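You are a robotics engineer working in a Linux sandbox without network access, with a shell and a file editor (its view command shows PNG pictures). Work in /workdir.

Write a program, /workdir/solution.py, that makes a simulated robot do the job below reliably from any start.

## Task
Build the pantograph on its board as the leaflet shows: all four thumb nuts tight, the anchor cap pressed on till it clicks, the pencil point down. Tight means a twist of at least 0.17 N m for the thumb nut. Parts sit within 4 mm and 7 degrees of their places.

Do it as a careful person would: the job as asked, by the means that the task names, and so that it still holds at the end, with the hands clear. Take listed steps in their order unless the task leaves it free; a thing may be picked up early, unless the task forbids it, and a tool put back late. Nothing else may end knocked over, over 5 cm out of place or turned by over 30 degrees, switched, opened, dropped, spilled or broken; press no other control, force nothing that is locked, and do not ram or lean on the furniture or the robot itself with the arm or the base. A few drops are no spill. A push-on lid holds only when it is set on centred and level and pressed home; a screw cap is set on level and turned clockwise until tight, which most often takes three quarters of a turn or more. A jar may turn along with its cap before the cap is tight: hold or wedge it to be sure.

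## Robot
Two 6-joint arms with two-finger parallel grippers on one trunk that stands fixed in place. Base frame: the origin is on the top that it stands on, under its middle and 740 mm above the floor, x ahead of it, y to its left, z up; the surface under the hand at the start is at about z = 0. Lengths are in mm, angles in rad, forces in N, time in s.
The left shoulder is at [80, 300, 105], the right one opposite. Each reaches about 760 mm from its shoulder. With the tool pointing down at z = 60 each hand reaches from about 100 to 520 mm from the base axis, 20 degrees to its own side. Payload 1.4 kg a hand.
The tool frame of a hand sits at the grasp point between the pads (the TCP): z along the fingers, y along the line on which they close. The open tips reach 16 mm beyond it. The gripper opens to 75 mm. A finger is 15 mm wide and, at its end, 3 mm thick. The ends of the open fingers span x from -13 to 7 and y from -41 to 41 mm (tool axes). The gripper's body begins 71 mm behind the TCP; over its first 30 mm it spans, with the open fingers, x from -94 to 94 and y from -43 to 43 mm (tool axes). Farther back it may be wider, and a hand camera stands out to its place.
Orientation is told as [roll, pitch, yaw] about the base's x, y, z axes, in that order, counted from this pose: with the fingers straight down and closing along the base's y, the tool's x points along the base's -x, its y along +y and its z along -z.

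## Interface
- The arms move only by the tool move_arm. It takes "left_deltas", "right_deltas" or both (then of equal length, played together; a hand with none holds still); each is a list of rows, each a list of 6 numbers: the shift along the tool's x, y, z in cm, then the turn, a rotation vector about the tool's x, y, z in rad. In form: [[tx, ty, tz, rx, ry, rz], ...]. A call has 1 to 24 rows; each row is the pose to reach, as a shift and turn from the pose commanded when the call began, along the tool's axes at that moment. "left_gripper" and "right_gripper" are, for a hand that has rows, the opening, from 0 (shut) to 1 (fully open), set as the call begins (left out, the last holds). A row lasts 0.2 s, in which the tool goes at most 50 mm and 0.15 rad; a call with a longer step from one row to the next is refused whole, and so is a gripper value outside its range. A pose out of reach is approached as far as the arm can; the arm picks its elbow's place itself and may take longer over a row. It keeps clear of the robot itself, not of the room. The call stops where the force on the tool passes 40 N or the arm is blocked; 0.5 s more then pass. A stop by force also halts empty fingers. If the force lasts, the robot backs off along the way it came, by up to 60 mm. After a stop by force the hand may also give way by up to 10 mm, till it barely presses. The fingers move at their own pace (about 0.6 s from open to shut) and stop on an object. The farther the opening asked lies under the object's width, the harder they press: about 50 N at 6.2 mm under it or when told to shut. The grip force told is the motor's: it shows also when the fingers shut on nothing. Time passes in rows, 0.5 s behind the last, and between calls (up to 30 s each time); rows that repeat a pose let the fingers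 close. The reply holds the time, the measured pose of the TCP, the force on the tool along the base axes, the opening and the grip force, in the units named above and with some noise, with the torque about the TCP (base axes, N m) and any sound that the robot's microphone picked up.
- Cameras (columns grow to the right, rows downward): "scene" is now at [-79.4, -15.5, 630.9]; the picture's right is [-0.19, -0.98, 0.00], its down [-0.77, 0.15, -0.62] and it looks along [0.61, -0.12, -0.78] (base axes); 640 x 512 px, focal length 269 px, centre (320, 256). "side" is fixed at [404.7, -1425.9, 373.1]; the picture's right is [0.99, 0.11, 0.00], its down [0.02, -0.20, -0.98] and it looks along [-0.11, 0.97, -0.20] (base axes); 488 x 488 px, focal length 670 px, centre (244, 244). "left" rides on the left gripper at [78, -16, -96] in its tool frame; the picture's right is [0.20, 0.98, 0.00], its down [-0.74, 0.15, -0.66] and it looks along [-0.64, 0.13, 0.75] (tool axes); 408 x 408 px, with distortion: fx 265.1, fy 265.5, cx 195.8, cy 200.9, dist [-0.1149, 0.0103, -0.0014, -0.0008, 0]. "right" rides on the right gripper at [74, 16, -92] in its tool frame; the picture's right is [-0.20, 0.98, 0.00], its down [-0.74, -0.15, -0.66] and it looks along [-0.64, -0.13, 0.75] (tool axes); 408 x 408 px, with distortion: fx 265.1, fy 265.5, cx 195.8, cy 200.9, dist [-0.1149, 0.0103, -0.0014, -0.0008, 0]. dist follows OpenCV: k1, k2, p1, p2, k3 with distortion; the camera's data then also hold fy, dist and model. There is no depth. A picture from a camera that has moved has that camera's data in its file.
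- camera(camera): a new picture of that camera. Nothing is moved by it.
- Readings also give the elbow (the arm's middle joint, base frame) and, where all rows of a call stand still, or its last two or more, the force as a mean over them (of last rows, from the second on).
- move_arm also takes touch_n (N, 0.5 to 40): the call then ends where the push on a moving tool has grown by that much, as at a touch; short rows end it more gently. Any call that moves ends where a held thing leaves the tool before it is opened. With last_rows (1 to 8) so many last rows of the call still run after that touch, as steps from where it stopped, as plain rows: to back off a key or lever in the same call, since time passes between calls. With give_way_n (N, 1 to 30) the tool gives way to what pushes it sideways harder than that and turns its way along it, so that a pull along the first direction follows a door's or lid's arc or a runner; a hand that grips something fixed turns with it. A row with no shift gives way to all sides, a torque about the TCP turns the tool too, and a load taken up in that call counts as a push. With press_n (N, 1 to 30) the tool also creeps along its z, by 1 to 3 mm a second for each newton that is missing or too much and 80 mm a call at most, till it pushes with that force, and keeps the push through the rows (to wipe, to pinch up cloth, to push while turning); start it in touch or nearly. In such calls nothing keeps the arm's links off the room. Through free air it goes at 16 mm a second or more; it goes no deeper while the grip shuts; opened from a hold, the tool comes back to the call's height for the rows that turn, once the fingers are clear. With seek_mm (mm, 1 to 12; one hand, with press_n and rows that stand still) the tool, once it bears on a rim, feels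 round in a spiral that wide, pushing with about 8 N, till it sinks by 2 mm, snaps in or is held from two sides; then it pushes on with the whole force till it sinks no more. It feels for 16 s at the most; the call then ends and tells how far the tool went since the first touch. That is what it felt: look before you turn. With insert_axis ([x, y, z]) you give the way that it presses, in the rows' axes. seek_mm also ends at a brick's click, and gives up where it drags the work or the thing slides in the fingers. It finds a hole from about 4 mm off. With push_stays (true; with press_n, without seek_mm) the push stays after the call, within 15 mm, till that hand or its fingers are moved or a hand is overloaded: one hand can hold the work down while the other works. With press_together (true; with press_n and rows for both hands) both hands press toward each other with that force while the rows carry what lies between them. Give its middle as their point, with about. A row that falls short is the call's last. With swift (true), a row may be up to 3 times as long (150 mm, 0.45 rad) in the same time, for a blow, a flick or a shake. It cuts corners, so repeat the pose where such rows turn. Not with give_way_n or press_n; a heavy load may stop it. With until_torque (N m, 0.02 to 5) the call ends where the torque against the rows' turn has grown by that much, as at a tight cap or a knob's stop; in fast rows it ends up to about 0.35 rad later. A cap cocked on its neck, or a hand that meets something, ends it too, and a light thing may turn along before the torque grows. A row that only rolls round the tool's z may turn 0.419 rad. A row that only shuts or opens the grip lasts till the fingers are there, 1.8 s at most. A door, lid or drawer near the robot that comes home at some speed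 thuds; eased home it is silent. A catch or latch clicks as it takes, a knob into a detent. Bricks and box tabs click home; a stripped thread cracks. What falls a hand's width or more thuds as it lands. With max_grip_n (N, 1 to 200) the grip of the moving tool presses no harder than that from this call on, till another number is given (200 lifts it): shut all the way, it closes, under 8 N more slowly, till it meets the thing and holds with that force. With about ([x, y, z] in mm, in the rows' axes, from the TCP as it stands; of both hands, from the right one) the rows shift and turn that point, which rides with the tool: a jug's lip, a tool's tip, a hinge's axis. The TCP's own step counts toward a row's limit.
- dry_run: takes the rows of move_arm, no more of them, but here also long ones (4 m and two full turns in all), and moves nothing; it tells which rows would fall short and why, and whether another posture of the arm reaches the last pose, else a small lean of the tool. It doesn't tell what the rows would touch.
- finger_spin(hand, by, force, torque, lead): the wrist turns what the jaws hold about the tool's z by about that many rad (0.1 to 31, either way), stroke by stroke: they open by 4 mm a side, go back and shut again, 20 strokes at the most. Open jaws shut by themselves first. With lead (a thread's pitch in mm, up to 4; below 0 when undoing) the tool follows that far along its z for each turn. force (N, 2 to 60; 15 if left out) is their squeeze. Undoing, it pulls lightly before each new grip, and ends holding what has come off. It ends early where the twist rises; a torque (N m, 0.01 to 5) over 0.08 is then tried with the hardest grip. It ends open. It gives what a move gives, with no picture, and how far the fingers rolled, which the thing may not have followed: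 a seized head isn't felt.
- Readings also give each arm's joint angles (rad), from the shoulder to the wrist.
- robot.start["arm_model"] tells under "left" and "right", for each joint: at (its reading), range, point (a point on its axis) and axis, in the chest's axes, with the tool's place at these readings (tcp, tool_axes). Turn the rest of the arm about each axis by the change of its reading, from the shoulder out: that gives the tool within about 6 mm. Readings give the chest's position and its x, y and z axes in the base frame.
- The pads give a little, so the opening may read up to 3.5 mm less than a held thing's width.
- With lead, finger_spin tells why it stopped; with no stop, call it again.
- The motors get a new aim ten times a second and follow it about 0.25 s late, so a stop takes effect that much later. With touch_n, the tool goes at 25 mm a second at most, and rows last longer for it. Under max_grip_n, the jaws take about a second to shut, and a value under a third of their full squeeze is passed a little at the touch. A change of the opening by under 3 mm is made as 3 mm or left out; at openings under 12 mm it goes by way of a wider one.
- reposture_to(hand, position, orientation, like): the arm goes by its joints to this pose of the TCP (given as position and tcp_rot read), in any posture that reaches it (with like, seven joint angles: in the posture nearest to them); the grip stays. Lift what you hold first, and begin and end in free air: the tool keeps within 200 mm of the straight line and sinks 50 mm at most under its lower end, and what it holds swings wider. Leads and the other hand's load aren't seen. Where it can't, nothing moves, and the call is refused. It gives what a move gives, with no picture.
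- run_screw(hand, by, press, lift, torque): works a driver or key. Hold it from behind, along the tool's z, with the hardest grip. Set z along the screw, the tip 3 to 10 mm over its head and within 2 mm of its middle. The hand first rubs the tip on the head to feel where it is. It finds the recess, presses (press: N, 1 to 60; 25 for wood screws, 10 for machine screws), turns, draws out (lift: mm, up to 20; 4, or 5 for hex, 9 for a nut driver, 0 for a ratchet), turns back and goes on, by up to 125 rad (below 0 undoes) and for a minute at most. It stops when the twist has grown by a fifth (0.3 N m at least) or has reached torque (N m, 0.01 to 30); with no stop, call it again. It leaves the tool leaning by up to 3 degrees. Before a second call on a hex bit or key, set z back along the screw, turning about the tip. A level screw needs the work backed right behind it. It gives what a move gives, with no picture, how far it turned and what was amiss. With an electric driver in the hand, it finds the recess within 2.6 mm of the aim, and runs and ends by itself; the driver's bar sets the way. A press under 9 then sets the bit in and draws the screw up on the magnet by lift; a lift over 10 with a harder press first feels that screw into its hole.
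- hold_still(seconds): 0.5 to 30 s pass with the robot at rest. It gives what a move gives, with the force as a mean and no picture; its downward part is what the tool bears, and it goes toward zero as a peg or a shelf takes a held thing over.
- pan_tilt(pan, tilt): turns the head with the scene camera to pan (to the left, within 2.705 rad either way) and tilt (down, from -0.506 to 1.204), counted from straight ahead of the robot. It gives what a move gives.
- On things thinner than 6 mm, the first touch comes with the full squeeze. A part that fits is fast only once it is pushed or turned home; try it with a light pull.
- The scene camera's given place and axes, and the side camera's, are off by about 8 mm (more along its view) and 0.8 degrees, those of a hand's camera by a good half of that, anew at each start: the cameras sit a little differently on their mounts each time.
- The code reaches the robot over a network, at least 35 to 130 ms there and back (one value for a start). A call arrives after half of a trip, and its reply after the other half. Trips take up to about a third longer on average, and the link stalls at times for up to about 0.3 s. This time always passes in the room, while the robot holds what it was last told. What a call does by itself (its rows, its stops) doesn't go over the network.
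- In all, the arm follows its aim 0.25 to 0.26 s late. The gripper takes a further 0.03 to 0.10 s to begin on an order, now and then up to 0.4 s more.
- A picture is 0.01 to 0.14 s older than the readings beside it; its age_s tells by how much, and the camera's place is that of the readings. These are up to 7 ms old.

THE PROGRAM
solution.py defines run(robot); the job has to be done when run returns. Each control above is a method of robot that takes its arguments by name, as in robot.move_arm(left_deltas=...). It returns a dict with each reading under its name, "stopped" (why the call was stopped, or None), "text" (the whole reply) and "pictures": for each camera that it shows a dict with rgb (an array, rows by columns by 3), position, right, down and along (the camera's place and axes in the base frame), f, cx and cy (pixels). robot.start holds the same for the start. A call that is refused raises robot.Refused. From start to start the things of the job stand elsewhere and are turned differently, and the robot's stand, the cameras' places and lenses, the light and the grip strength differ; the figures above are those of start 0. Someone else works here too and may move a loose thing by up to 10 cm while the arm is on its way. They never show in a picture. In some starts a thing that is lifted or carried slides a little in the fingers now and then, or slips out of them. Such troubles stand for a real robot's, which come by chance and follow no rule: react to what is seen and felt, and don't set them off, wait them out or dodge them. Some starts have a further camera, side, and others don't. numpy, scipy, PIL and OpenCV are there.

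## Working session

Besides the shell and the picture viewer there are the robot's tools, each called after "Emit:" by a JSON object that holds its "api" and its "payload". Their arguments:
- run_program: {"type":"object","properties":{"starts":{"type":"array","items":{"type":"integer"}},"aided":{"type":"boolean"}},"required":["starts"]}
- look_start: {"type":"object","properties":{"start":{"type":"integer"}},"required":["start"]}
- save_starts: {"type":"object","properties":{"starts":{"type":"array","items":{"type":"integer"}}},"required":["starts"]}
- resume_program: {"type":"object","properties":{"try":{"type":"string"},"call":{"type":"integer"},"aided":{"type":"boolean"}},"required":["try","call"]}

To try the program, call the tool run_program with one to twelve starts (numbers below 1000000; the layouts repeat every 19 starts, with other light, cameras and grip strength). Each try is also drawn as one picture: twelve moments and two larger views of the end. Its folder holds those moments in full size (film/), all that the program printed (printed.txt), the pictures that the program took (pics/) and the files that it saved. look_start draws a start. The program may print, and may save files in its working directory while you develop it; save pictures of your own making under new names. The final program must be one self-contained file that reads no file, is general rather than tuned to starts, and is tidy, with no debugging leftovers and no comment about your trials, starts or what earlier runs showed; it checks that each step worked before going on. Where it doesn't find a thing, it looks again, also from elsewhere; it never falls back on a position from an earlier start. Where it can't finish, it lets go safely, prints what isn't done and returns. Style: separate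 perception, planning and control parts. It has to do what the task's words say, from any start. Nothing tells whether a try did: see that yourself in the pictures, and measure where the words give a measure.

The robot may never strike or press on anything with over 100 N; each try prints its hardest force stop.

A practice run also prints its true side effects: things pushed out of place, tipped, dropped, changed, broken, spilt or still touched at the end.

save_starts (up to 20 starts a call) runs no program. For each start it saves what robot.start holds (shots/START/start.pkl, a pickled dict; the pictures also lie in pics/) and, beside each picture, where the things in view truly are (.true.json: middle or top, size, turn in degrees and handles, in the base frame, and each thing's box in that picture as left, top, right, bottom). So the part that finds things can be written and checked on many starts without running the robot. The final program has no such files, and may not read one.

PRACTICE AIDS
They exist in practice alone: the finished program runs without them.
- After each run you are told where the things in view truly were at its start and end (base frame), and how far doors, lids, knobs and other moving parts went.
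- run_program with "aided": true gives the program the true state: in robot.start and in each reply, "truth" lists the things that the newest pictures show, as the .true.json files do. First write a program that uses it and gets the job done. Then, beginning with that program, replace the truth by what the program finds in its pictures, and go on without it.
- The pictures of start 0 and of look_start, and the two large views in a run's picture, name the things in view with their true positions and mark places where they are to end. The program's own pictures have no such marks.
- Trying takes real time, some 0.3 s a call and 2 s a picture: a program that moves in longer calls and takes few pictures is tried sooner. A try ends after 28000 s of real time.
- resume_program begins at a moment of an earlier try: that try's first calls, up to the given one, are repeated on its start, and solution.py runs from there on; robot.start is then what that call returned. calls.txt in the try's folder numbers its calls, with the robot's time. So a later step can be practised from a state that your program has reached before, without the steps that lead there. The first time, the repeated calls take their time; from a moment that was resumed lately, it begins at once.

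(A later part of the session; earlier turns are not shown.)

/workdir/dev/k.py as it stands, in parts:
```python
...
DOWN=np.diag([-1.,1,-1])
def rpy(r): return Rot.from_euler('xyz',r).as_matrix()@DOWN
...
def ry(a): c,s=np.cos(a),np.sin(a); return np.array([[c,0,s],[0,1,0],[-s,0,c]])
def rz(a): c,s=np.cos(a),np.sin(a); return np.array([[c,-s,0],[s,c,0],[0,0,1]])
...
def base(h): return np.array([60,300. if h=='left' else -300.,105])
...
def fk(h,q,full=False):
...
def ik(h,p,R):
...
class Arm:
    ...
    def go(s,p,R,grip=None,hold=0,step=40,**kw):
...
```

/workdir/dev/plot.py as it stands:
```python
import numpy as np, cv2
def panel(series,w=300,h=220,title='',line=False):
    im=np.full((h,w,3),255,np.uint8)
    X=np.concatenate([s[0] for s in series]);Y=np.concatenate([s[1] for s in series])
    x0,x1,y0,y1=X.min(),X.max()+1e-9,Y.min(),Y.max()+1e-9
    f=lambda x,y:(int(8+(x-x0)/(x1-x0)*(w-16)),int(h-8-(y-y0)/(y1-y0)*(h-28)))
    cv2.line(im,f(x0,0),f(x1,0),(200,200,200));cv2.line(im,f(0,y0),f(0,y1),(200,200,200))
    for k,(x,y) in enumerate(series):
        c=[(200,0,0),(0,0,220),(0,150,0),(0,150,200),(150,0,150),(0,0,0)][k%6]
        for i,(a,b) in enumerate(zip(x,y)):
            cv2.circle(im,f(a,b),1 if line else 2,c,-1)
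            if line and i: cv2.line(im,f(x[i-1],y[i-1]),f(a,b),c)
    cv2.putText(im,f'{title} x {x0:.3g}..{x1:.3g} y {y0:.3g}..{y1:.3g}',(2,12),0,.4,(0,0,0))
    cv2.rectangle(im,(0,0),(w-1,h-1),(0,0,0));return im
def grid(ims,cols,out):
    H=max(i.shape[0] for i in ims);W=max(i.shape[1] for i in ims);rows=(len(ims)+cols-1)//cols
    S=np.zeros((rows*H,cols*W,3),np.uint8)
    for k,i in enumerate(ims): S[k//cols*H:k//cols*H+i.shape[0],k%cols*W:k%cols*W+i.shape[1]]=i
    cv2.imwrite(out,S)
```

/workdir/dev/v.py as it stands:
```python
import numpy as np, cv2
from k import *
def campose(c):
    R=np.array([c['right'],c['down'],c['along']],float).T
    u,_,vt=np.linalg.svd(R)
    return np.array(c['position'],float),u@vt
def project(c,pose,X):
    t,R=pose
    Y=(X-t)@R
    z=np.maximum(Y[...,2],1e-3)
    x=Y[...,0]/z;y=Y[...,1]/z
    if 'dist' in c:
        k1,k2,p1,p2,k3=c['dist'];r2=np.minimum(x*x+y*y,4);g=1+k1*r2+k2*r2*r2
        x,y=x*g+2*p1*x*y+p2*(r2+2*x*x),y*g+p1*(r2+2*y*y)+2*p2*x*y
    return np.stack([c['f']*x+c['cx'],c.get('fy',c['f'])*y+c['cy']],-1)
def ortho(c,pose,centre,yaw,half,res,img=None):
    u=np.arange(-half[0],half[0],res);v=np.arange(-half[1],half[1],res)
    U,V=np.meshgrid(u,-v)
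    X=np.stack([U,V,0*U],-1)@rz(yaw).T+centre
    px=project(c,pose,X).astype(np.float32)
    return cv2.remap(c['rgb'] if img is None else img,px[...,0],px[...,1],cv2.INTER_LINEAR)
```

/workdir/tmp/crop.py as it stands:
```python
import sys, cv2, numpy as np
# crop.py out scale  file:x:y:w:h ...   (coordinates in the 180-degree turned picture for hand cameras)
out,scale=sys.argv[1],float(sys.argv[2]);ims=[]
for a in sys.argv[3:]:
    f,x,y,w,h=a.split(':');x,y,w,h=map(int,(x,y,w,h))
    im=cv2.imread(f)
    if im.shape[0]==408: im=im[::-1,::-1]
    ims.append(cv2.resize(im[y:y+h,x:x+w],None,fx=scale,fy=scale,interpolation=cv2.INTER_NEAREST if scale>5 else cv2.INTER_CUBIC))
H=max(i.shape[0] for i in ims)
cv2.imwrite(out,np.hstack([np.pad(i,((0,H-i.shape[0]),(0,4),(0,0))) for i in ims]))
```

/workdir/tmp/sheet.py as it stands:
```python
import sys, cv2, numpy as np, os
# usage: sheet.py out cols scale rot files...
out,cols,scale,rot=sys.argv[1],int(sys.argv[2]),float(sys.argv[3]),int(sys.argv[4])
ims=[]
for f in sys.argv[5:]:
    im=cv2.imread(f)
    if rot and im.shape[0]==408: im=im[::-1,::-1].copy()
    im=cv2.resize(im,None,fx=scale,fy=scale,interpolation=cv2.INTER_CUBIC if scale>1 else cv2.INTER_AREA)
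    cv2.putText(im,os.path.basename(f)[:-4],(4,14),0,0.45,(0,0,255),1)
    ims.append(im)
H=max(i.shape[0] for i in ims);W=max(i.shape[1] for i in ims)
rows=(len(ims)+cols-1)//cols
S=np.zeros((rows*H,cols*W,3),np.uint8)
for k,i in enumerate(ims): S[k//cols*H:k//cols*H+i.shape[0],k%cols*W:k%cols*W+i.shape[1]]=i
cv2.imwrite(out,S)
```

View /workdir/tmp/s.png

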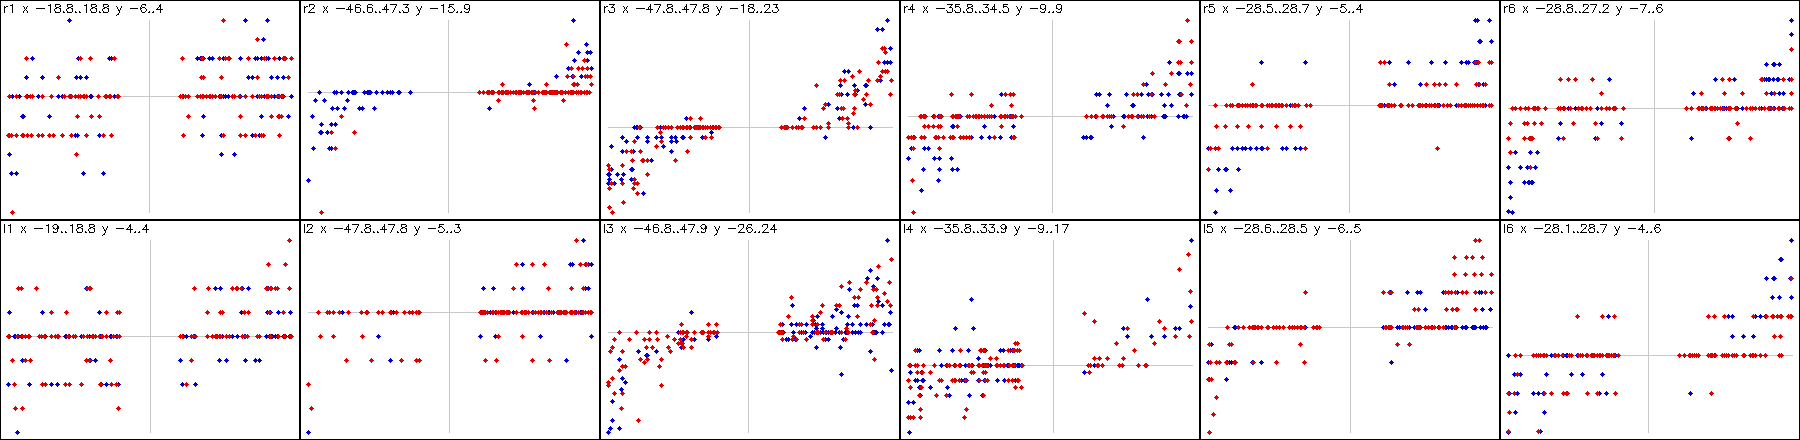

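```bash
cd /workdir && cat > solution.py <<'E'
import sys,os
sys.path.insert(0,'/workdir/dev')
from k import *
np.set_printoptions(precision=1,suppress=True,linewidth=200)
def rd(o,h): return ik(h,o[h+'_position'],rpy(o[h+'_tcp_rot']))
def play(As,qs):
    a={}
    for A,q in zip(As,qs):
        rows=[]
        for qq in q:
            pk,Rk=fk(A.h,qq);rows.append(list(np.r_[A.R.T@(pk-A.p)/10,Rot.from_matrix(A.R.T@Rk).as_rotvec()]))
        a[A.h+'_deltas']=rows;A.p,A.R=pk,Rk
    o=As[0].r.move_arm(**a)
    if 'out of reach' in o['text']: print(o['text'])
    return np.array([rd(o,A.h) for A in As])
def run(robot):
    rng=np.random.default_rng(int(robot.start['left_position'][0]*10));out=[]
    As=[Arm(robot,'left'),Arm(robot,'right')]
    for r,pit in [(170,0.),(240,-.1),(310,-.1),(370,-.25),(420,-.3),(470,-.45)]:
        q0=[]
        for A,sg in zip(As,(1,-1)):
            a=sg*.5;R=rz(a)@ry(pit)@rz(sg*.3)@DOWN;p=base(A.h)+[r*np.cos(a),r*np.sin(a),35]
            A.go(p,R);q0.append(ik(A.h,p,R))
        q0=np.array(q0)
        def P(seq): return play(As,np.array(seq).transpose(1,0,2))
        tr={1:[],-1:[]};S=np.array([1,1,-1,1,1,1])
        for k in range(6):
            s=(-1)**k;n=2 if k<3 else 4
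            c=q0+s*S*.055;q=P([q0-s*S*.055+s*S*.11*(i+1)/n for i in range(n)]+[c]*(k%2))
            if k: tr[s].append(c-q);out.append(('ramp',r,q,s*S,c-q,n))
        mid=(np.mean(tr[1],0)+np.mean(tr[-1],0))/2;hw=np.abs(np.mean(tr[1],0)-np.mean(tr[-1],0))/2
        q=P([q0+mid]*2)
        for k in range(24):
            s=np.where(np.abs(q-q0)>.03,np.sign(q0-q),rng.choice([-1,1],(2,6)));w=1+k%2
            a=(rng.uniform(1.5,3.5,(2,6)) if w==1 else rng.uniform(1.0,2.2,(2,6)))*hw*s
            n=q+mid;q2=P([n]+[n+a]*w+[n]);out.append(('pulse',r,q,a,q2-q,w,hw));q=q2
        pickle.dump(out,open('pulse.pkl','wb'))
E
```

```text
(no output)
```

Emit:
{"api": "run_program", "payload": {"starts": [7,8,11,13], "aided": true}}

```text
start 7: the program crashed; ended at 35 s after 26 calls; force stops 0; side effects: none; picture: runs/008_start7/film.png
truly, at the start (base frame, mm): pantograph board middle [312.0, -22.0, 23.0], turned -93.0 degrees; pivot middle [330.0, -251.0, 34.0], turned -90.0 degrees; pivot middle [450.0, -433.0, 21.0], turned 37.0 degrees; pivot middle [330.0, -363.0, 34.0], turned -90.0 degrees; tracer pivot middle [323.0, -465.0, 21.0], turned -166.0 degrees; plain long bar middle [381.0, 326.0, 30.0], turned -86.0 degrees; socket bar middle [325.0, 322.0, 37.0], turned -86.0 degrees; short bar middle [269.0, 319.0, 30.0], turned -86.0 degrees; short bar middle [213.0, 315.0, 30.0], turned -86.0 degrees; thick pencil middle [401.0, -364.0, 44.0], turned -90.0 degrees; thumb nut middle [289.0, -263.0, 25.0], turned 20.0 degrees; thumb nut middle [228.0, -324.0, 25.0], turned -88.0 degrees; thumb nut middle [351.0, -310.0, 25.0], turned -148.0 degrees; thumb nut middle [387.0, -452.0, 25.0], turned 59.0 degrees; anchor cap middle [403.0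, -399.0, 27.0], turned 140.0 degrees; pivot board middle [325.0, -335.0, 20.0], turned -90.0 degrees
truly, at the end (base frame, mm): pantograph board middle [312.0, -22.0, 23.0], turned -93.0 degrees; pivot middle [330.0, -251.0, 34.0], turned -90.0 degrees; pivot middle [450.0, -433.0, 21.0], turned 37.0 degrees; pivot middle [330.0, -363.0, 34.0], turned -90.0 degrees; tracer pivot middle [323.0, -465.0, 21.0], turned -166.0 degrees; plain long bar middle [381.0, 326.0, 30.0], turned -86.0 degrees; socket bar middle [325.0, 322.0, 37.0], turned -86.0 degrees; short bar middle [269.0, 319.0, 30.0], turned -86.0 degrees; short bar middle [213.0, 315.0, 30.0], turned -86.0 degrees; thick pencil middle [401.0, -364.0, 44.0], turned -90.0 degrees; thumb nut middle [289.0, -263.0, 25.0], turned 20.0 degrees; thumb nut middle [228.0, -324.0, 25.0], turned -88.0 degrees; thumb nut middle [351.0, -310.0, 25.0], turned -148.0 degrees; thumb nut middle [387.0, -452.0, 25.0], turned 59.0 degrees; anchor cap middle [403.0, -399.0, 27.0], turned 140.0 degrees; bar board middle [297.0, 321.0, 13.0], turned -86.0 degrees
Traceback (most recent call last):
  File "solution.py", line 36, in run
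    n=q+mid;q2=P([n]+[n+a]*w+[n]);out.append(('pulse',r,q,a,q2-q,w,hw));q=q2
               ~^^^^^^^^^^^^^^^^^
  File "solution.py", line 25, in P
    def P(seq): return play(As,np.array(seq).transpose(1,0,2))
                       ~~~~^^^^^^^^^^^^^^^^^^^^^^^^^^^^^^^^^^^
  File "solution.py", line 13, in play
    o=As[0].r.move_arm(**a)
Refused: row 2 steps farther than a row can; nothing moved

start 8: the program crashed; ended at 20 s after 16 calls; force stops 0; side effects: none; picture: runs/008_start8/film.png
truly, at the start (base frame, mm): pantograph board middle [356.0, 82.0, 23.0], turned -87.0 degrees; pivot middle [380.0, -151.0, 34.0], turned -90.0 degrees; pivot middle [380.0, -207.0, 34.0], turned -90.0 degrees; pivot middle [500.0, -271.0, 21.0], turned 109.0 degrees; tracer pivot middle [426.0, -366.0, 21.0], turned 155.0 degrees; plain long bar middle [448.0, 427.0, 30.0], turned -86.0 degrees; socket bar middle [392.0, 423.0, 37.0], turned -86.0 degrees; short bar middle [337.0, 419.0, 30.0], turned -86.0 degrees; short bar middle [281.0, 416.0, 30.0], turned -86.0 degrees; thick pencil middle [451.0, -264.0, 44.0], turned -90.0 degrees; thumb nut middle [228.0, -132.0, 7.0], turned 119.0 degrees; thumb nut middle [283.0, -344.0, 25.0], turned 172.0 degrees; thumb nut middle [304.0, -207.0, 25.0], turned -172.0 degrees; thumb nut middle [497.0, -350.0, 10.0], turned 171.0 degrees; anchor cap middle [478.0, -204.0, 27.0], turned -176.0 degrees; pivot board middle [375.0, -235.0, 20.0], turned -90.0 degrees
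truly, at the end (base frame, mm): pantograph board middle [356.0, 82.0, 23.0], turned -87.0 degrees; pivot middle [380.0, -151.0, 34.0], turned -90.0 degrees; pivot middle [380.0, -207.0, 34.0], turned -90.0 degrees; pivot middle [500.0, -271.0, 21.0], turned 109.0 degrees; tracer pivot middle [426.0, -366.0, 21.0], turned 155.0 degrees; plain long bar middle [448.0, 427.0, 30.0], turned -86.0 degrees; socket bar middle [392.0, 423.0, 37.0], turned -86.0 degrees; short bar middle [337.0, 419.0, 30.0], turned -86.0 degrees; short bar middle [281.0, 416.0, 30.0], turned -86.0 degrees; thick pencil middle [451.0, -264.0, 44.0], turned -90.0 degrees; thumb nut middle [228.0, -132.0, 7.0], turned 119.0 degrees; thumb nut middle [283.0, -344.0, 25.0], turned 172.0 degrees; thumb nut middle [304.0, -207.0, 25.0], turned -172.0 degrees; thumb nut middle [497.0, -350.0, 10.0], turned 171.0 degrees; anchor cap middle [478.0, -204.0, 27.0], turned -176.0 degrees; bar board middle [364.0, 421.0, 13.0], turned -86.0 degrees
Traceback (most recent call last):
  File "solution.py", line 36, in run
    n=q+mid;q2=P([n]+[n+a]*w+[n]);out.append(('pulse',r,q,a,q2-q,w,hw));q=q2
               ~^^^^^^^^^^^^^^^^^
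  File "solution.py", line 25, in P
    def P(seq): return play(As,np.array(seq).transpose(1,0,2))
                       ~~~~^^^^^^^^^^^^^^^^^^^^^^^^^^^^^^^^^^^
  File "solution.py", line 13, in play
    o=As[0].r.move_arm(**a)
Refused: row 2 steps farther than a row can; nothing moved

start 11: the program crashed; ended at 20 s after 16 calls; force stops 0; side effects: none; picture: runs/008_start11/film.png
truly, at the start (base frame, mm): pantograph board middle [334.0, 39.0, 23.0], turned -87.0 degrees; pivot middle [332.0, -193.0, 34.0], turned -91.0 degrees; pivot middle [332.0, -249.0, 34.0], turned -91.0 degrees; pivot middle [331.0, -305.0, 34.0], turned -91.0 degrees; tracer pivot middle [330.0, -361.0, 34.0], turned -91.0 degrees; plain long bar middle [408.0, 386.0, 30.0], turned -90.0 degrees; socket bar middle [352.0, 386.0, 37.0], turned -90.0 degrees; short bar middle [296.0, 386.0, 30.0], turned -90.0 degrees; short bar middle [240.0, 386.0, 30.0], turned -90.0 degrees; thick pencil middle [402.0, -306.0, 44.0], turned -91.0 degrees; thumb nut middle [190.0, -199.0, 7.0], turned -164.0 degrees; thumb nut middle [420.0, -173.0, 25.0], turned 50.0 degrees; thumb nut middle [275.0, -409.0, 7.0], turned 159.0 degrees; thumb nut middle [420.0, -361.0, 25.0], turned -164.0 degrees; anchor cap middle [417.0, -267.0, 27.0], turned 76.0 degrees; pivot board middle [326.0, -277.0, 20.0], turned -91.0 degrees
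truly, at the end (base frame, mm): pantograph board middle [334.0, 39.0, 23.0], turned -87.0 degrees; pivot middle [332.0, -193.0, 34.0], turned -91.0 degrees; pivot middle [332.0, -249.0, 34.0], turned -91.0 degrees; pivot middle [331.0, -305.0, 34.0], turned -91.0 degrees; tracer pivot middle [330.0, -361.0, 34.0], turned -91.0 degrees; plain long bar middle [408.0, 386.0, 30.0], turned -90.0 degrees; socket bar middle [352.0, 386.0, 37.0], turned -90.0 degrees; short bar middle [296.0, 386.0, 30.0], turned -90.0 degrees; short bar middle [240.0, 386.0, 30.0], turned -90.0 degrees; thick pencil middle [402.0, -306.0, 44.0], turned -91.0 degrees; thumb nut middle [190.0, -199.0, 7.0], turned -164.0 degrees; thumb nut middle [420.0, -173.0, 25.0], turned 50.0 degrees; thumb nut middle [275.0, -409.0, 7.0], turned 159.0 degrees; thumb nut middle [420.0, -361.0, 25.0], turned -164.0 degrees; anchor cap middle [417.0, -267.0, 27.0], turned 76.0 degrees; bar board middle [324.0, 386.0, 13.0], turned -90.0 degrees
Traceback (most recent call last):
  File "solution.py", line 36, in run
    n=q+mid;q2=P([n]+[n+a]*w+[n]);out.append(('pulse',r,q,a,q2-q,w,hw));q=q2
               ~^^^^^^^^^^^^^^^^^
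  File "solution.py", line 25, in P
    def P(seq): return play(As,np.array(seq).transpose(1,0,2))
                       ~~~~^^^^^^^^^^^^^^^^^^^^^^^^^^^^^^^^^^^
  File "solution.py", line 13, in play
    o=As[0].r.move_arm(**a)
Refused: row 2 steps farther than a row can; nothing moved

start 13: the program crashed; ended at 37 s after 28 calls; force stops 0; side effects: none; picture: runs/008_start13/film.png
truly, at the start (base frame, mm): pantograph board middle [337.0, 83.0, 23.0], turned -92.0 degrees; pivot middle [380.0, -151.0, 34.0], turned -90.0 degrees; pivot middle [380.0, -207.0, 34.0], turned -90.0 degrees; pivot middle [380.0, -263.0, 34.0], turned -90.0 degrees; tracer pivot middle [323.0, -369.0, 21.0], turned 94.0 degrees; plain long bar middle [417.0, 436.0, 30.0], turned -86.0 degrees; socket bar middle [361.0, 432.0, 37.0], turned -86.0 degrees; short bar middle [305.0, 428.0, 30.0], turned -86.0 degrees; short bar middle [250.0, 423.0, 30.0], turned -86.0 degrees; thick pencil middle [451.0, -264.0, 44.0], turned -90.0 degrees; thumb nut middle [305.0, -151.0, 25.0], turned -90.0 degrees; thumb nut middle [421.0, -366.0, 9.0], turned -160.0 degrees; thumb nut middle [478.0, -343.0, 25.0], turned 122.0 degrees; thumb nut middle [473.0, -214.0, 25.0], turned 133.0 degrees; anchor cap middle [460.0, -134.0, 27.0], turned -48.0 degrees; pivot board middle [375.0, -235.0, 20.0], turned -90.0 degrees
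truly, at the end (base frame, mm): pantograph board middle [337.0, 83.0, 23.0], turned -92.0 degrees; pivot middle [380.0, -151.0, 34.0], turned -90.0 degrees; pivot middle [380.0, -207.0, 34.0], turned -90.0 degrees; pivot middle [380.0, -263.0, 34.0], turned -90.0 degrees; tracer pivot middle [323.0, -369.0, 21.0], turned 94.0 degrees; plain long bar middle [417.0, 436.0, 30.0], turned -86.0 degrees; socket bar middle [361.0, 432.0, 37.0], turned -86.0 degrees; short bar middle [305.0, 428.0, 30.0], turned -86.0 degrees; short bar middle [250.0, 423.0, 30.0], turned -86.0 degrees; thick pencil middle [451.0, -264.0, 44.0], turned -90.0 degrees; thumb nut middle [305.0, -151.0, 25.0], turned -90.0 degrees; thumb nut middle [421.0, -366.0, 9.0], turned -160.0 degrees; thumb nut middle [478.0, -343.0, 25.0], turned 122.0 degrees; thumb nut middle [473.0, -214.0, 25.0], turned 133.0 degrees; anchor cap middle [460.0, -134.0, 27.0], turned -48.0 degrees; bar board middle [333.0, 430.0, 13.0], turned -86.0 degrees
Traceback (most recent call last):
  File "solution.py", line 36, in run
    n=q+mid;q2=P([n]+[n+a]*w+[n]);out.append(('pulse',r,q,a,q2-q,w,hw));q=q2
               ~^^^^^^^^^^^^^^^^^
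  File "solution.py", line 25, in P
    def P(seq): return play(As,np.array(seq).transpose(1,0,2))
                       ~~~~^^^^^^^^^^^^^^^^^^^^^^^^^^^^^^^^^^^
  File "solution.py", line 13, in play
    o=As[0].r.move_arm(**a)
Refused: row 2 steps farther than a row can; nothing moved
```

```bash
cd /workdir; ls -la --time-style=full-iso runs/ | tail -5; stat solution.py | grep Modify
```

```text
drwxr-xr-x  4 agent agent 4096 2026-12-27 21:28:32.182629145 +0000 007_start6
drwxr-xr-x  4 agent agent 4096 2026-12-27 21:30:09.878624757 +0000 008_start11
drwxr-xr-x  4 agent agent 4096 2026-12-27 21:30:20.606624276 +0000 008_start13
drwxr-xr-x  4 agent agent 4096 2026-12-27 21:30:19.866624309 +0000 008_start7
drwxr-xr-x  4 agent agent 4096 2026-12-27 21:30:09.098624792 +0000 008_start8
Modify: 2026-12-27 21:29:30.826626511 +0000
```

```bash
cd /workdir
sed -i "s/o=As\[0\].r.move_arm(\*\*a)/o=As[0].r.move_arm(**a,swift=max(np.linalg.norm(np.diff(np.vstack([np.zeros(6),r]),axis=0)[:,3:],axis=1).max() for r in a.values())>.145 or max(np.linalg.norm(np.diff(np.vstack([np.zeros(6),r]),axis=0)[:,:3],axis=1).max() for r in a.values())>4.9)/" solution.py; sed -i 's/for r in a.values())>4.9)/for r in a.values())>4.9)/; s/swift=max(\(.*\))$/swift=bool(max(\1))/' solution.py; grep swift solution.py; python3 -c "import ast;ast.parse(open('/workdir/solution.py').read())"
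```

```text
    o=As[0].r.move_arm(**a,swift=bool(max(np.linalg.norm(np.diff(np.vstack([np.zeros(6),r]),axis=0)[:,3:],axis=1).max() for r in a.values())>.145 or max(np.linalg.norm(np.diff(np.vstack([np.zeros(6),r]),axis=0)[:,:3],axis=1).max() for r in a.values())>4.9))
```

Emit:
{"api": "run_program", "payload": {"starts": [7,8,13], "aided": true}}

```text
start 7: the program ran to its end; ended at 268 s after 198 calls; force stops 0; side effects: none; picture: runs/009_start7/film.png
truly, at the start (base frame, mm): pantograph board middle [312.0, -22.0, 23.0], turned -93.0 degrees; pivot middle [330.0, -251.0, 34.0], turned -90.0 degrees; pivot middle [450.0, -433.0, 21.0], turned 37.0 degrees; pivot middle [330.0, -363.0, 34.0], turned -90.0 degrees; tracer pivot middle [323.0, -465.0, 21.0], turned -166.0 degrees; plain long bar middle [381.0, 326.0, 30.0], turned -86.0 degrees; socket bar middle [325.0, 322.0, 37.0], turned -86.0 degrees; short bar middle [269.0, 319.0, 30.0], turned -86.0 degrees; short bar middle [213.0, 315.0, 30.0], turned -86.0 degrees; thick pencil middle [401.0, -364.0, 44.0], turned -90.0 degrees; thumb nut middle [289.0, -263.0, 25.0], turned 20.0 degrees; thumb nut middle [228.0, -324.0, 25.0], turned -88.0 degrees; thumb nut middle [351.0, -310.0, 25.0], turned -148.0 degrees; thumb nut middle [387.0, -452.0, 25.0], turned 59.0 degrees; anchor cap middle [403.0, -399.0, 27.0], turned 140.0 degrees; pivot board middle [325.0, -335.0, 20.0], turned -90.0 degrees
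truly, at the end (base frame, mm): pantograph board middle [312.0, -22.0, 23.0], turned -93.0 degrees; pivot middle [330.0, -251.0, 34.0], turned -90.0 degrees; pivot middle [450.0, -433.0, 21.0], turned 37.0 degrees; pivot middle [330.0, -363.0, 34.0], turned -90.0 degrees; tracer pivot middle [323.0, -465.0, 21.0], turned -166.0 degrees; plain long bar middle [381.0, 326.0, 30.0], turned -86.0 degrees; socket bar middle [325.0, 322.0, 37.0], turned -86.0 degrees; short bar middle [269.0, 319.0, 30.0], turned -86.0 degrees; short bar middle [213.0, 315.0, 30.0], turned -86.0 degrees; thick pencil middle [401.0, -364.0, 44.0], turned -90.0 degrees; thumb nut middle [289.0, -263.0, 25.0], turned 20.0 degrees; thumb nut middle [228.0, -324.0, 25.0], turned -88.0 degrees; thumb nut middle [351.0, -310.0, 25.0], turned -148.0 degrees; thumb nut middle [387.0, -452.0, 25.0], turned 59.0 degrees; anchor cap middle [403.0, -399.0, 27.0], turned 140.0 degrees; blue drape middle [315.0, 563.0, 18.0], its own corners [[281.0, 576.0, 1.0], [216.0, 503.0, 19.0], [374.0, 551.0, 1.0], [335.0, 647.0, 1.0]], 28% lying open

start 8: the program ran to its end; ended at 248 s after 198 calls; force stops 0; side effects: none; picture: runs/009_start8/film.png
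truly, at the start (base frame, mm): pantograph board middle [356.0, 82.0, 23.0], turned -87.0 degrees; pivot middle [380.0, -151.0, 34.0], turned -90.0 degrees; pivot middle [380.0, -207.0, 34.0], turned -90.0 degrees; pivot middle [500.0, -271.0, 21.0], turned 109.0 degrees; tracer pivot middle [426.0, -366.0, 21.0], turned 155.0 degrees; plain long bar middle [448.0, 427.0, 30.0], turned -86.0 degrees; socket bar middle [392.0, 423.0, 37.0], turned -86.0 degrees; short bar middle [337.0, 419.0, 30.0], turned -86.0 degrees; short bar middle [281.0, 416.0, 30.0], turned -86.0 degrees; thick pencil middle [451.0, -264.0, 44.0], turned -90.0 degrees; thumb nut middle [228.0, -132.0, 7.0], turned 119.0 degrees; thumb nut middle [283.0, -344.0, 25.0], turned 172.0 degrees; thumb nut middle [304.0, -207.0, 25.0], turned -172.0 degrees; thumb nut middle [497.0, -350.0, 10.0], turned 171.0 degrees; anchor cap middle [478.0, -204.0, 27.0], turned -176.0 degrees; pivot board middle [375.0, -235.0, 20.0], turned -90.0 degrees
truly, at the end (base frame, mm): pantograph board middle [356.0, 82.0, 23.0], turned -87.0 degrees; pivot middle [380.0, -151.0, 34.0], turned -90.0 degrees; pivot middle [380.0, -207.0, 34.0], turned -90.0 degrees; pivot middle [500.0, -271.0, 21.0], turned 109.0 degrees; tracer pivot middle [426.0, -366.0, 21.0], turned 155.0 degrees; plain long bar middle [448.0, 427.0, 30.0], turned -86.0 degrees; socket bar middle [392.0, 423.0, 37.0], turned -86.0 degrees; short bar middle [337.0, 419.0, 30.0], turned -86.0 degrees; short bar middle [281.0, 416.0, 30.0], turned -86.0 degrees; thick pencil middle [451.0, -264.0, 44.0], turned -90.0 degrees; thumb nut middle [228.0, -132.0, 7.0], turned 119.0 degrees; thumb nut middle [283.0, -344.0, 25.0], turned 172.0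 degrees; thumb nut middle [304.0, -207.0, 25.0], turned -172.0 degrees; thumb nut middle [497.0, -350.0, 10.0], turned 171.0 degrees; anchor cap middle [478.0, -204.0, 27.0], turned -176.0 degrees; bar board middle [364.0, 421.0, 13.0], turned -86.0 degrees

start 13: the program ran to its end; ended at 255 s after 198 calls; force stops 0; side effects: none; picture: runs/009_start13/film.png
truly, at the start (base frame, mm): pantograph board middle [337.0, 83.0, 23.0], turned -92.0 degrees; pivot middle [380.0, -151.0, 34.0], turned -90.0 degrees; pivot middle [380.0, -207.0, 34.0], turned -90.0 degrees; pivot middle [380.0, -263.0, 34.0], turned -90.0 degrees; tracer pivot middle [323.0, -369.0, 21.0], turned 94.0 degrees; plain long bar middle [417.0, 436.0, 30.0], turned -86.0 degrees; socket bar middle [361.0, 432.0, 37.0], turned -86.0 degrees; short bar middle [305.0, 428.0, 30.0], turned -86.0 degrees; short bar middle [250.0, 423.0, 30.0], turned -86.0 degrees; thick pencil middle [451.0, -264.0, 44.0], turned -90.0 degrees; thumb nut middle [305.0, -151.0, 25.0], turned -90.0 degrees; thumb nut middle [421.0, -366.0, 9.0], turned -160.0 degrees; thumb nut middle [478.0, -343.0, 25.0], turned 122.0 degrees; thumb nut middle [473.0, -214.0, 25.0], turned 133.0 degrees; anchor cap middle [460.0, -134.0, 27.0], turned -48.0 degrees; pivot board middle [375.0, -235.0, 20.0], turned -90.0 degrees
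truly, at the end (base frame, mm): pantograph board middle [337.0, 83.0, 23.0], turned -92.0 degrees; pivot middle [380.0, -151.0, 34.0], turned -90.0 degrees; pivot middle [380.0, -207.0, 34.0], turned -90.0 degrees; pivot middle [380.0, -263.0, 34.0], turned -90.0 degrees; tracer pivot middle [323.0, -369.0, 21.0], turned 94.0 degrees; plain long bar middle [417.0, 436.0, 30.0], turned -86.0 degrees; socket bar middle [361.0, 432.0, 37.0], turned -86.0 degrees; short bar middle [305.0, 428.0, 30.0], turned -86.0 degrees; short bar middle [250.0, 423.0, 30.0], turned -86.0 degrees; thick pencil middle [451.0, -264.0, 44.0], turned -90.0 degrees; thumb nut middle [305.0, -151.0, 25.0], turned -90.0 degrees; thumb nut middle [421.0, -366.0, 9.0], turned -160.0 degrees; thumb nut middle [478.0, -343.0, 25.0], turned 122.0 degrees; thumb nut middle [473.0, -214.0, 25.0], turned 133.0 degrees; anchor cap middle [460.0, -134.0, 27.0], turned -48.0 degrees; blue drape middle [365.0, 663.0, 18.0], its own corners [[331.0, 676.0, 1.0], [266.0, 603.0, 19.0], [424.0, 651.0, 1.0], [385.0, 747.0, 1.0]], 28% lying open
```

```bash
cd /workdir && cat > dev/t8.py <<'E'
import sys; sys.path.insert(0,'dev')
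from plot import *
from k import *
np.set_printoptions(precision=0,suppress=True,linewidth=200)
DD={s:pickle.load(open(f'runs/009_start{s}/pulse.pkl','rb')) for s in (7,8,13)}
for s,D in DD.items():
  for a in (0,1):
    print(s,a)
    for r in (170,310,420,470):
        Rm=[d for d in D if d[0]=='ramp' and d[1]==r and d[5]==4]+[d for d in D if d[0]=='ramp' and d[1]==r and d[5]==2]
        pos=np.array([np.mean([d[4][a][j] for d in Rm if d[3][j]>0]) for j in range(6)]);neg=np.array([np.mean([d[4][a][j] for d in Rm if d[3][j]<0]) for j in range(6)])
        print('  ',r,'mid',(pos+neg)*500,'hw',(pos-neg)*500)
ims=[]
for w in (1,2):
  for j in range(6):
    S=[]
    for s,D in DD.items():
        P=[d for d in D if d[0]=='pulse' and d[5]==w]
        S.append((np.array([d[3][:,j]/d[6][:,j] for d in P]).ravel(),np.array([d[4][:,j] for d in P]).ravel()*1000))
    ims.append(panel(S,title=f'w{w} j{j+1}'))
grid(ims,6,'tmp/s.png')
E
python3 dev/t8.py
```

```text
7 0
   170 mid [ 0.  1. -4.  3.  3.  4.] hw [ 6. 12. 19. 21. 20. 21.]
   310 mid [ 1.  1. -6.  2. -0.  1.] hw [ 6. 15. 18. 20. 19. 20.]
   420 mid [ 0.  0. -8.  4. -1.  3.] hw [ 4. 22. 23. 23. 18. 19.]
   470 mid [ -0.   3. -12.   6.  -0.   5.] hw [ 5. 23. 22. 23. 16. 18.]
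7 1
   170 mid [ 0.  2. -6.  5.  3.  4.] hw [ 7. 10. 19. 23. 20. 19.]
   310 mid [-4.  1. -3.  1.  3.  8.] hw [ 5. 17. 15. 20. 18. 19.]
   420 mid [-0. -3. -1.  2.  5.  4.] hw [ 4. 24. 23. 25. 18. 19.]
   470 mid [ 1. -0. -6.  7.  4.  5.] hw [ 3. 23. 19. 25. 19. 20.]
8 0
   170 mid [ 0.  1. -4.  3.  2.  4.] hw [ 7. 12. 19. 17. 19. 16.]
   310 mid [ 3. -2. -3.  2.  0.  1.] hw [ 4. 20. 22. 20. 19. 19.]
   420 mid [-1. -5.  1.  2.  0.  5.] hw [ 2. 22. 18. 18. 19. 21.]
   470 mid [ 1. -3. -4.  3. -4.  1.] hw [ 2. 23. 22. 19. 17. 18.]
8 1
   170 mid [-1.  2. -3.  3.  4.  6.] hw [ 7. 12. 17. 18. 18. 17.]
   310 mid [ 1. -2. -5.  5.  2.  5.] hw [ 5. 20. 20. 19. 19. 20.]
   420 mid [ 2. -2. -3.  2.  2.  3.] hw [ 3. 24. 21. 21. 18. 19.]
   470 mid [ 3. -3. -3. -0. -1.  0.] hw [ 2. 23. 19. 17. 16. 17.]
13 0
   170 mid [-1.  0. -3.  1.  2.  5.] hw [ 8. 12. 20. 20. 19. 21.]
   310 mid [ 1.  1. -8.  7. -1.  3.] hw [ 6. 17. 21. 21. 18. 18.]
   420 mid [ -1.   4. -11.   7.   2.   4.] hw [ 3. 22. 22. 23. 19. 21.]
   470 mid [ -1.   1. -10.   7.   1.   3.] hw [ 3. 22. 19. 21. 16. 18.]
13 1
   170 mid [ 2. -1. -3.  4.  3.  2.] hw [ 5.  9. 17. 21. 17. 22.]
   310 mid [-0. -4. -1.  4.  5.  5.] hw [ 5. 18. 17. 20. 16. 21.]
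   420 mid [ 1. -3. -7.  6.  3.  4.] hw [ 4. 20. 17. 22. 15. 20.]
   470 mid [ 0. -4. -2.  1.  3.  3.] hw [ 1. 22. 16. 21. 15. 22.]
```

View /workdir/tmp/s.png

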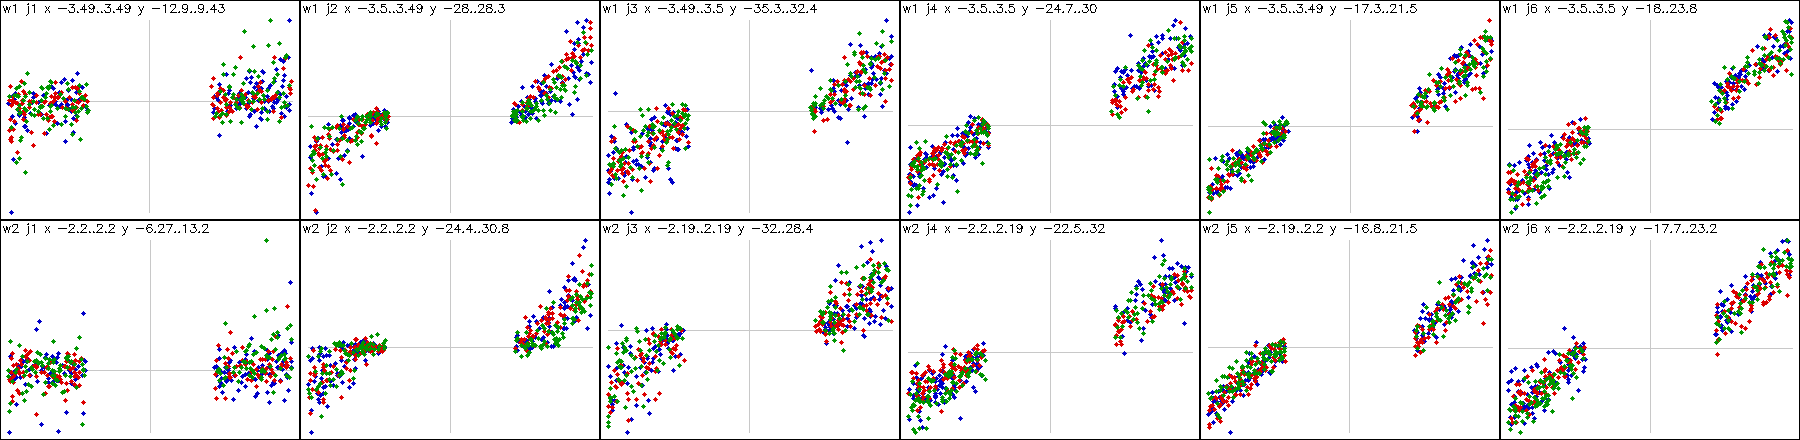

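```bash
cd /workdir && cat > dev/t9.py <<'E'
import sys; sys.path.insert(0,'dev')
from k import *
from scipy.optimize import least_squares
np.set_printoptions(precision=2,suppress=True,linewidth=200)
X=[]
for s in (7,8,13):
    D=pickle.load(open(f'runs/009_start{s}/pulse.pkl','rb'))
    for r in (170,240,310,370,420,470):
        Rm=[d for d in D if d[0]=='ramp' and d[1]==r];S=Rm[0][3]
        mid=(np.mean([d[4] for d in Rm if d[3][0]>0],0)+np.mean([d[4] for d in Rm if d[3][0]<0],0))/2
        for d in D:
            if d[0]=='pulse' and d[1]==r:
                for a in (0,1): X.append((d[5],r,(d[3][a]+mid[a])*1000,d[4][a]*1000,mid[a]*1000))
for w in (1,2):
    Y=[x for x in X if x[0]==w];r=(np.array([x[1] for x in Y])-320)/100;A=np.array([x[2] for x in Y]);dq=np.array([x[3] for x in Y])
    for j in range(6):
        o=[k for k in range(6) if k!=j]
        def f(p):
            a=A[:,j]+A[:,o]@p[5:]
            return p[0]*(np.maximum(0,a-p[1]-p[3]*r)+np.minimum(0,a-p[2]+p[4]*r))-dq[:,j]
        t=[8,35,25,20,20,20][j]*(1 if w==1 else .7)
        s=least_squares(f,np.r_[.3,t,-t,np.zeros(7)],loss='soft_l1')
        print(w,j+1,s.x[:5],'coupling',s.x[5:],'rms',round(np.std(s.fun),2))
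E
python3 dev/t9.py
```

```text
1 1 [ 0.18 10.43 -9.99  1.58 -0.54] coupling [0.   0.04 0.01 0.   0.02] rms 1.8
1 2 [  0.6   28.49 -37.27   8.61  10.34] coupling [ 0.01  0.02 -0.   -0.01 -0.01] rms 3.04
1 3 [  0.47  22.67 -27.16   0.81   1.91] coupling [0.01 0.   0.   0.01 0.  ] rms 5.44
1 4 [  0.35   9.11 -24.29   0.21   0.36] coupling [ 0.   -0.02  0.06 -0.02 -0.01] rms 3.28
1 5 [  0.37  20.44 -26.7    1.18  -0.32] coupling [-0.01  0.02  0.01  0.02 -0.01] rms 1.89
1 6 [  0.36  17.33 -23.81  -0.62  -0.96] coupling [-0.03 -0.   -0.01 -0.01  0.  ] rms 2.36
2 1 [  0.3    8.14 -30.01  -0.41  12.66] coupling [ 0.05 -0.01 -0.   -0.05  0.03] rms 1.7
2 2 [  0.88  18.93 -25.73   5.35   6.64] coupling [ 0.01  0.03 -0.02 -0.03 -0.  ] rms 3.14
2 3 [  0.75  15.02 -22.26   0.69   2.63] coupling [-0.03  0.03  0.01  0.01  0.  ] rms 5.09
2 4 [  0.52   6.76 -14.68   0.4   -0.58] coupling [ 0.02 -0.01  0.05 -0.01 -0.01] rms 3.28
2 5 [  0.59  14.64 -17.58   0.29  -0.25] coupling [0.05 0.01 0.02 0.02 0.01] rms 2.1
2 6 [  0.59  13.16 -14.56  -0.31  -0.05] coupling [ 0.02  0.01 -0.   -0.    0.01] rms 2.46
```

```bash
cd /workdir
python3 tmp/sheet.py tmp/s.png 7 0.66 1 shots/{1,3,6,7,8,9,10,12,13,14,15,16,17,18}/pics/000_left.png shots/{1,4,9,12,13,14,16}/pics/000_right.png
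```

```text
(no output)
```

View /workdir/tmp/s.png

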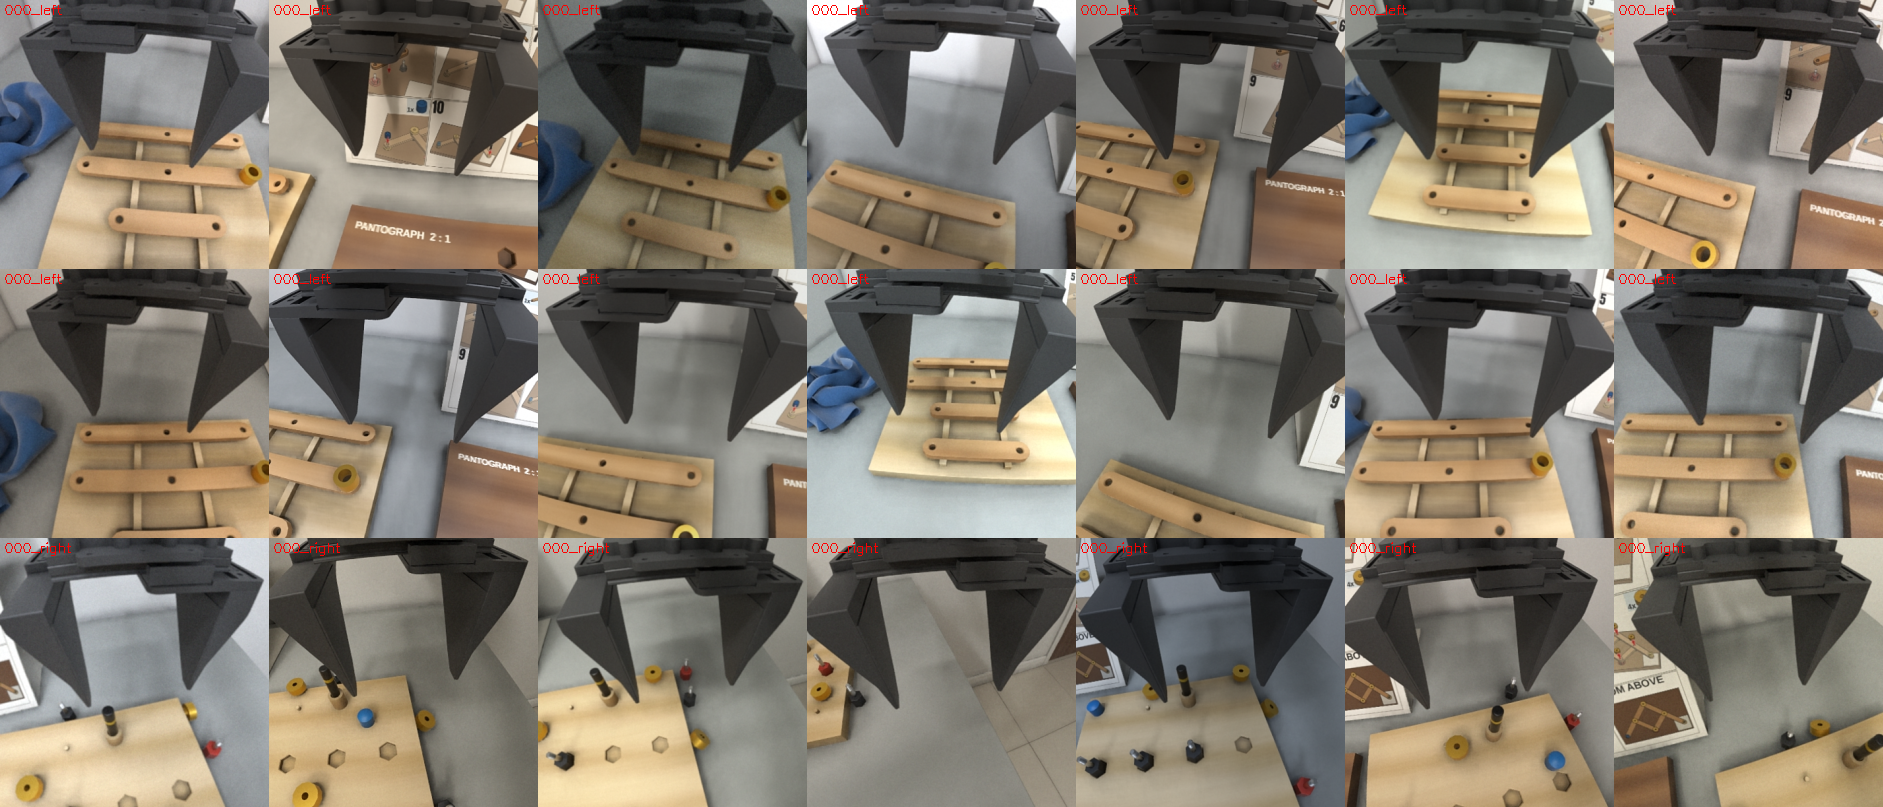

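```bash
cd /workdir && python3 - <<'E'
import cv2,numpy as np,glob
fs=sorted(glob.glob('runs/005_start0/pics/*_right.png'))
ims=[]
for f in ['shots/7/pics/000_left.png','shots/12/pics/000_right.png',fs[5],fs[8]]:
    im=cv2.imread(f)[::-1,::-1][60:280,60:330].astype(np.float32)
    im=np.clip((im/255)**0.6*290,0,255).astype(np.uint8)
    ims.append(cv2.resize(im,None,fx=3,fy=3,interpolation=cv2.INTER_CUBIC))
cv2.imwrite('tmp/s.png',np.vstack([np.hstack(ims[:2]),np.hstack(ims[2:])]))
E
```

```text
(no output)
```

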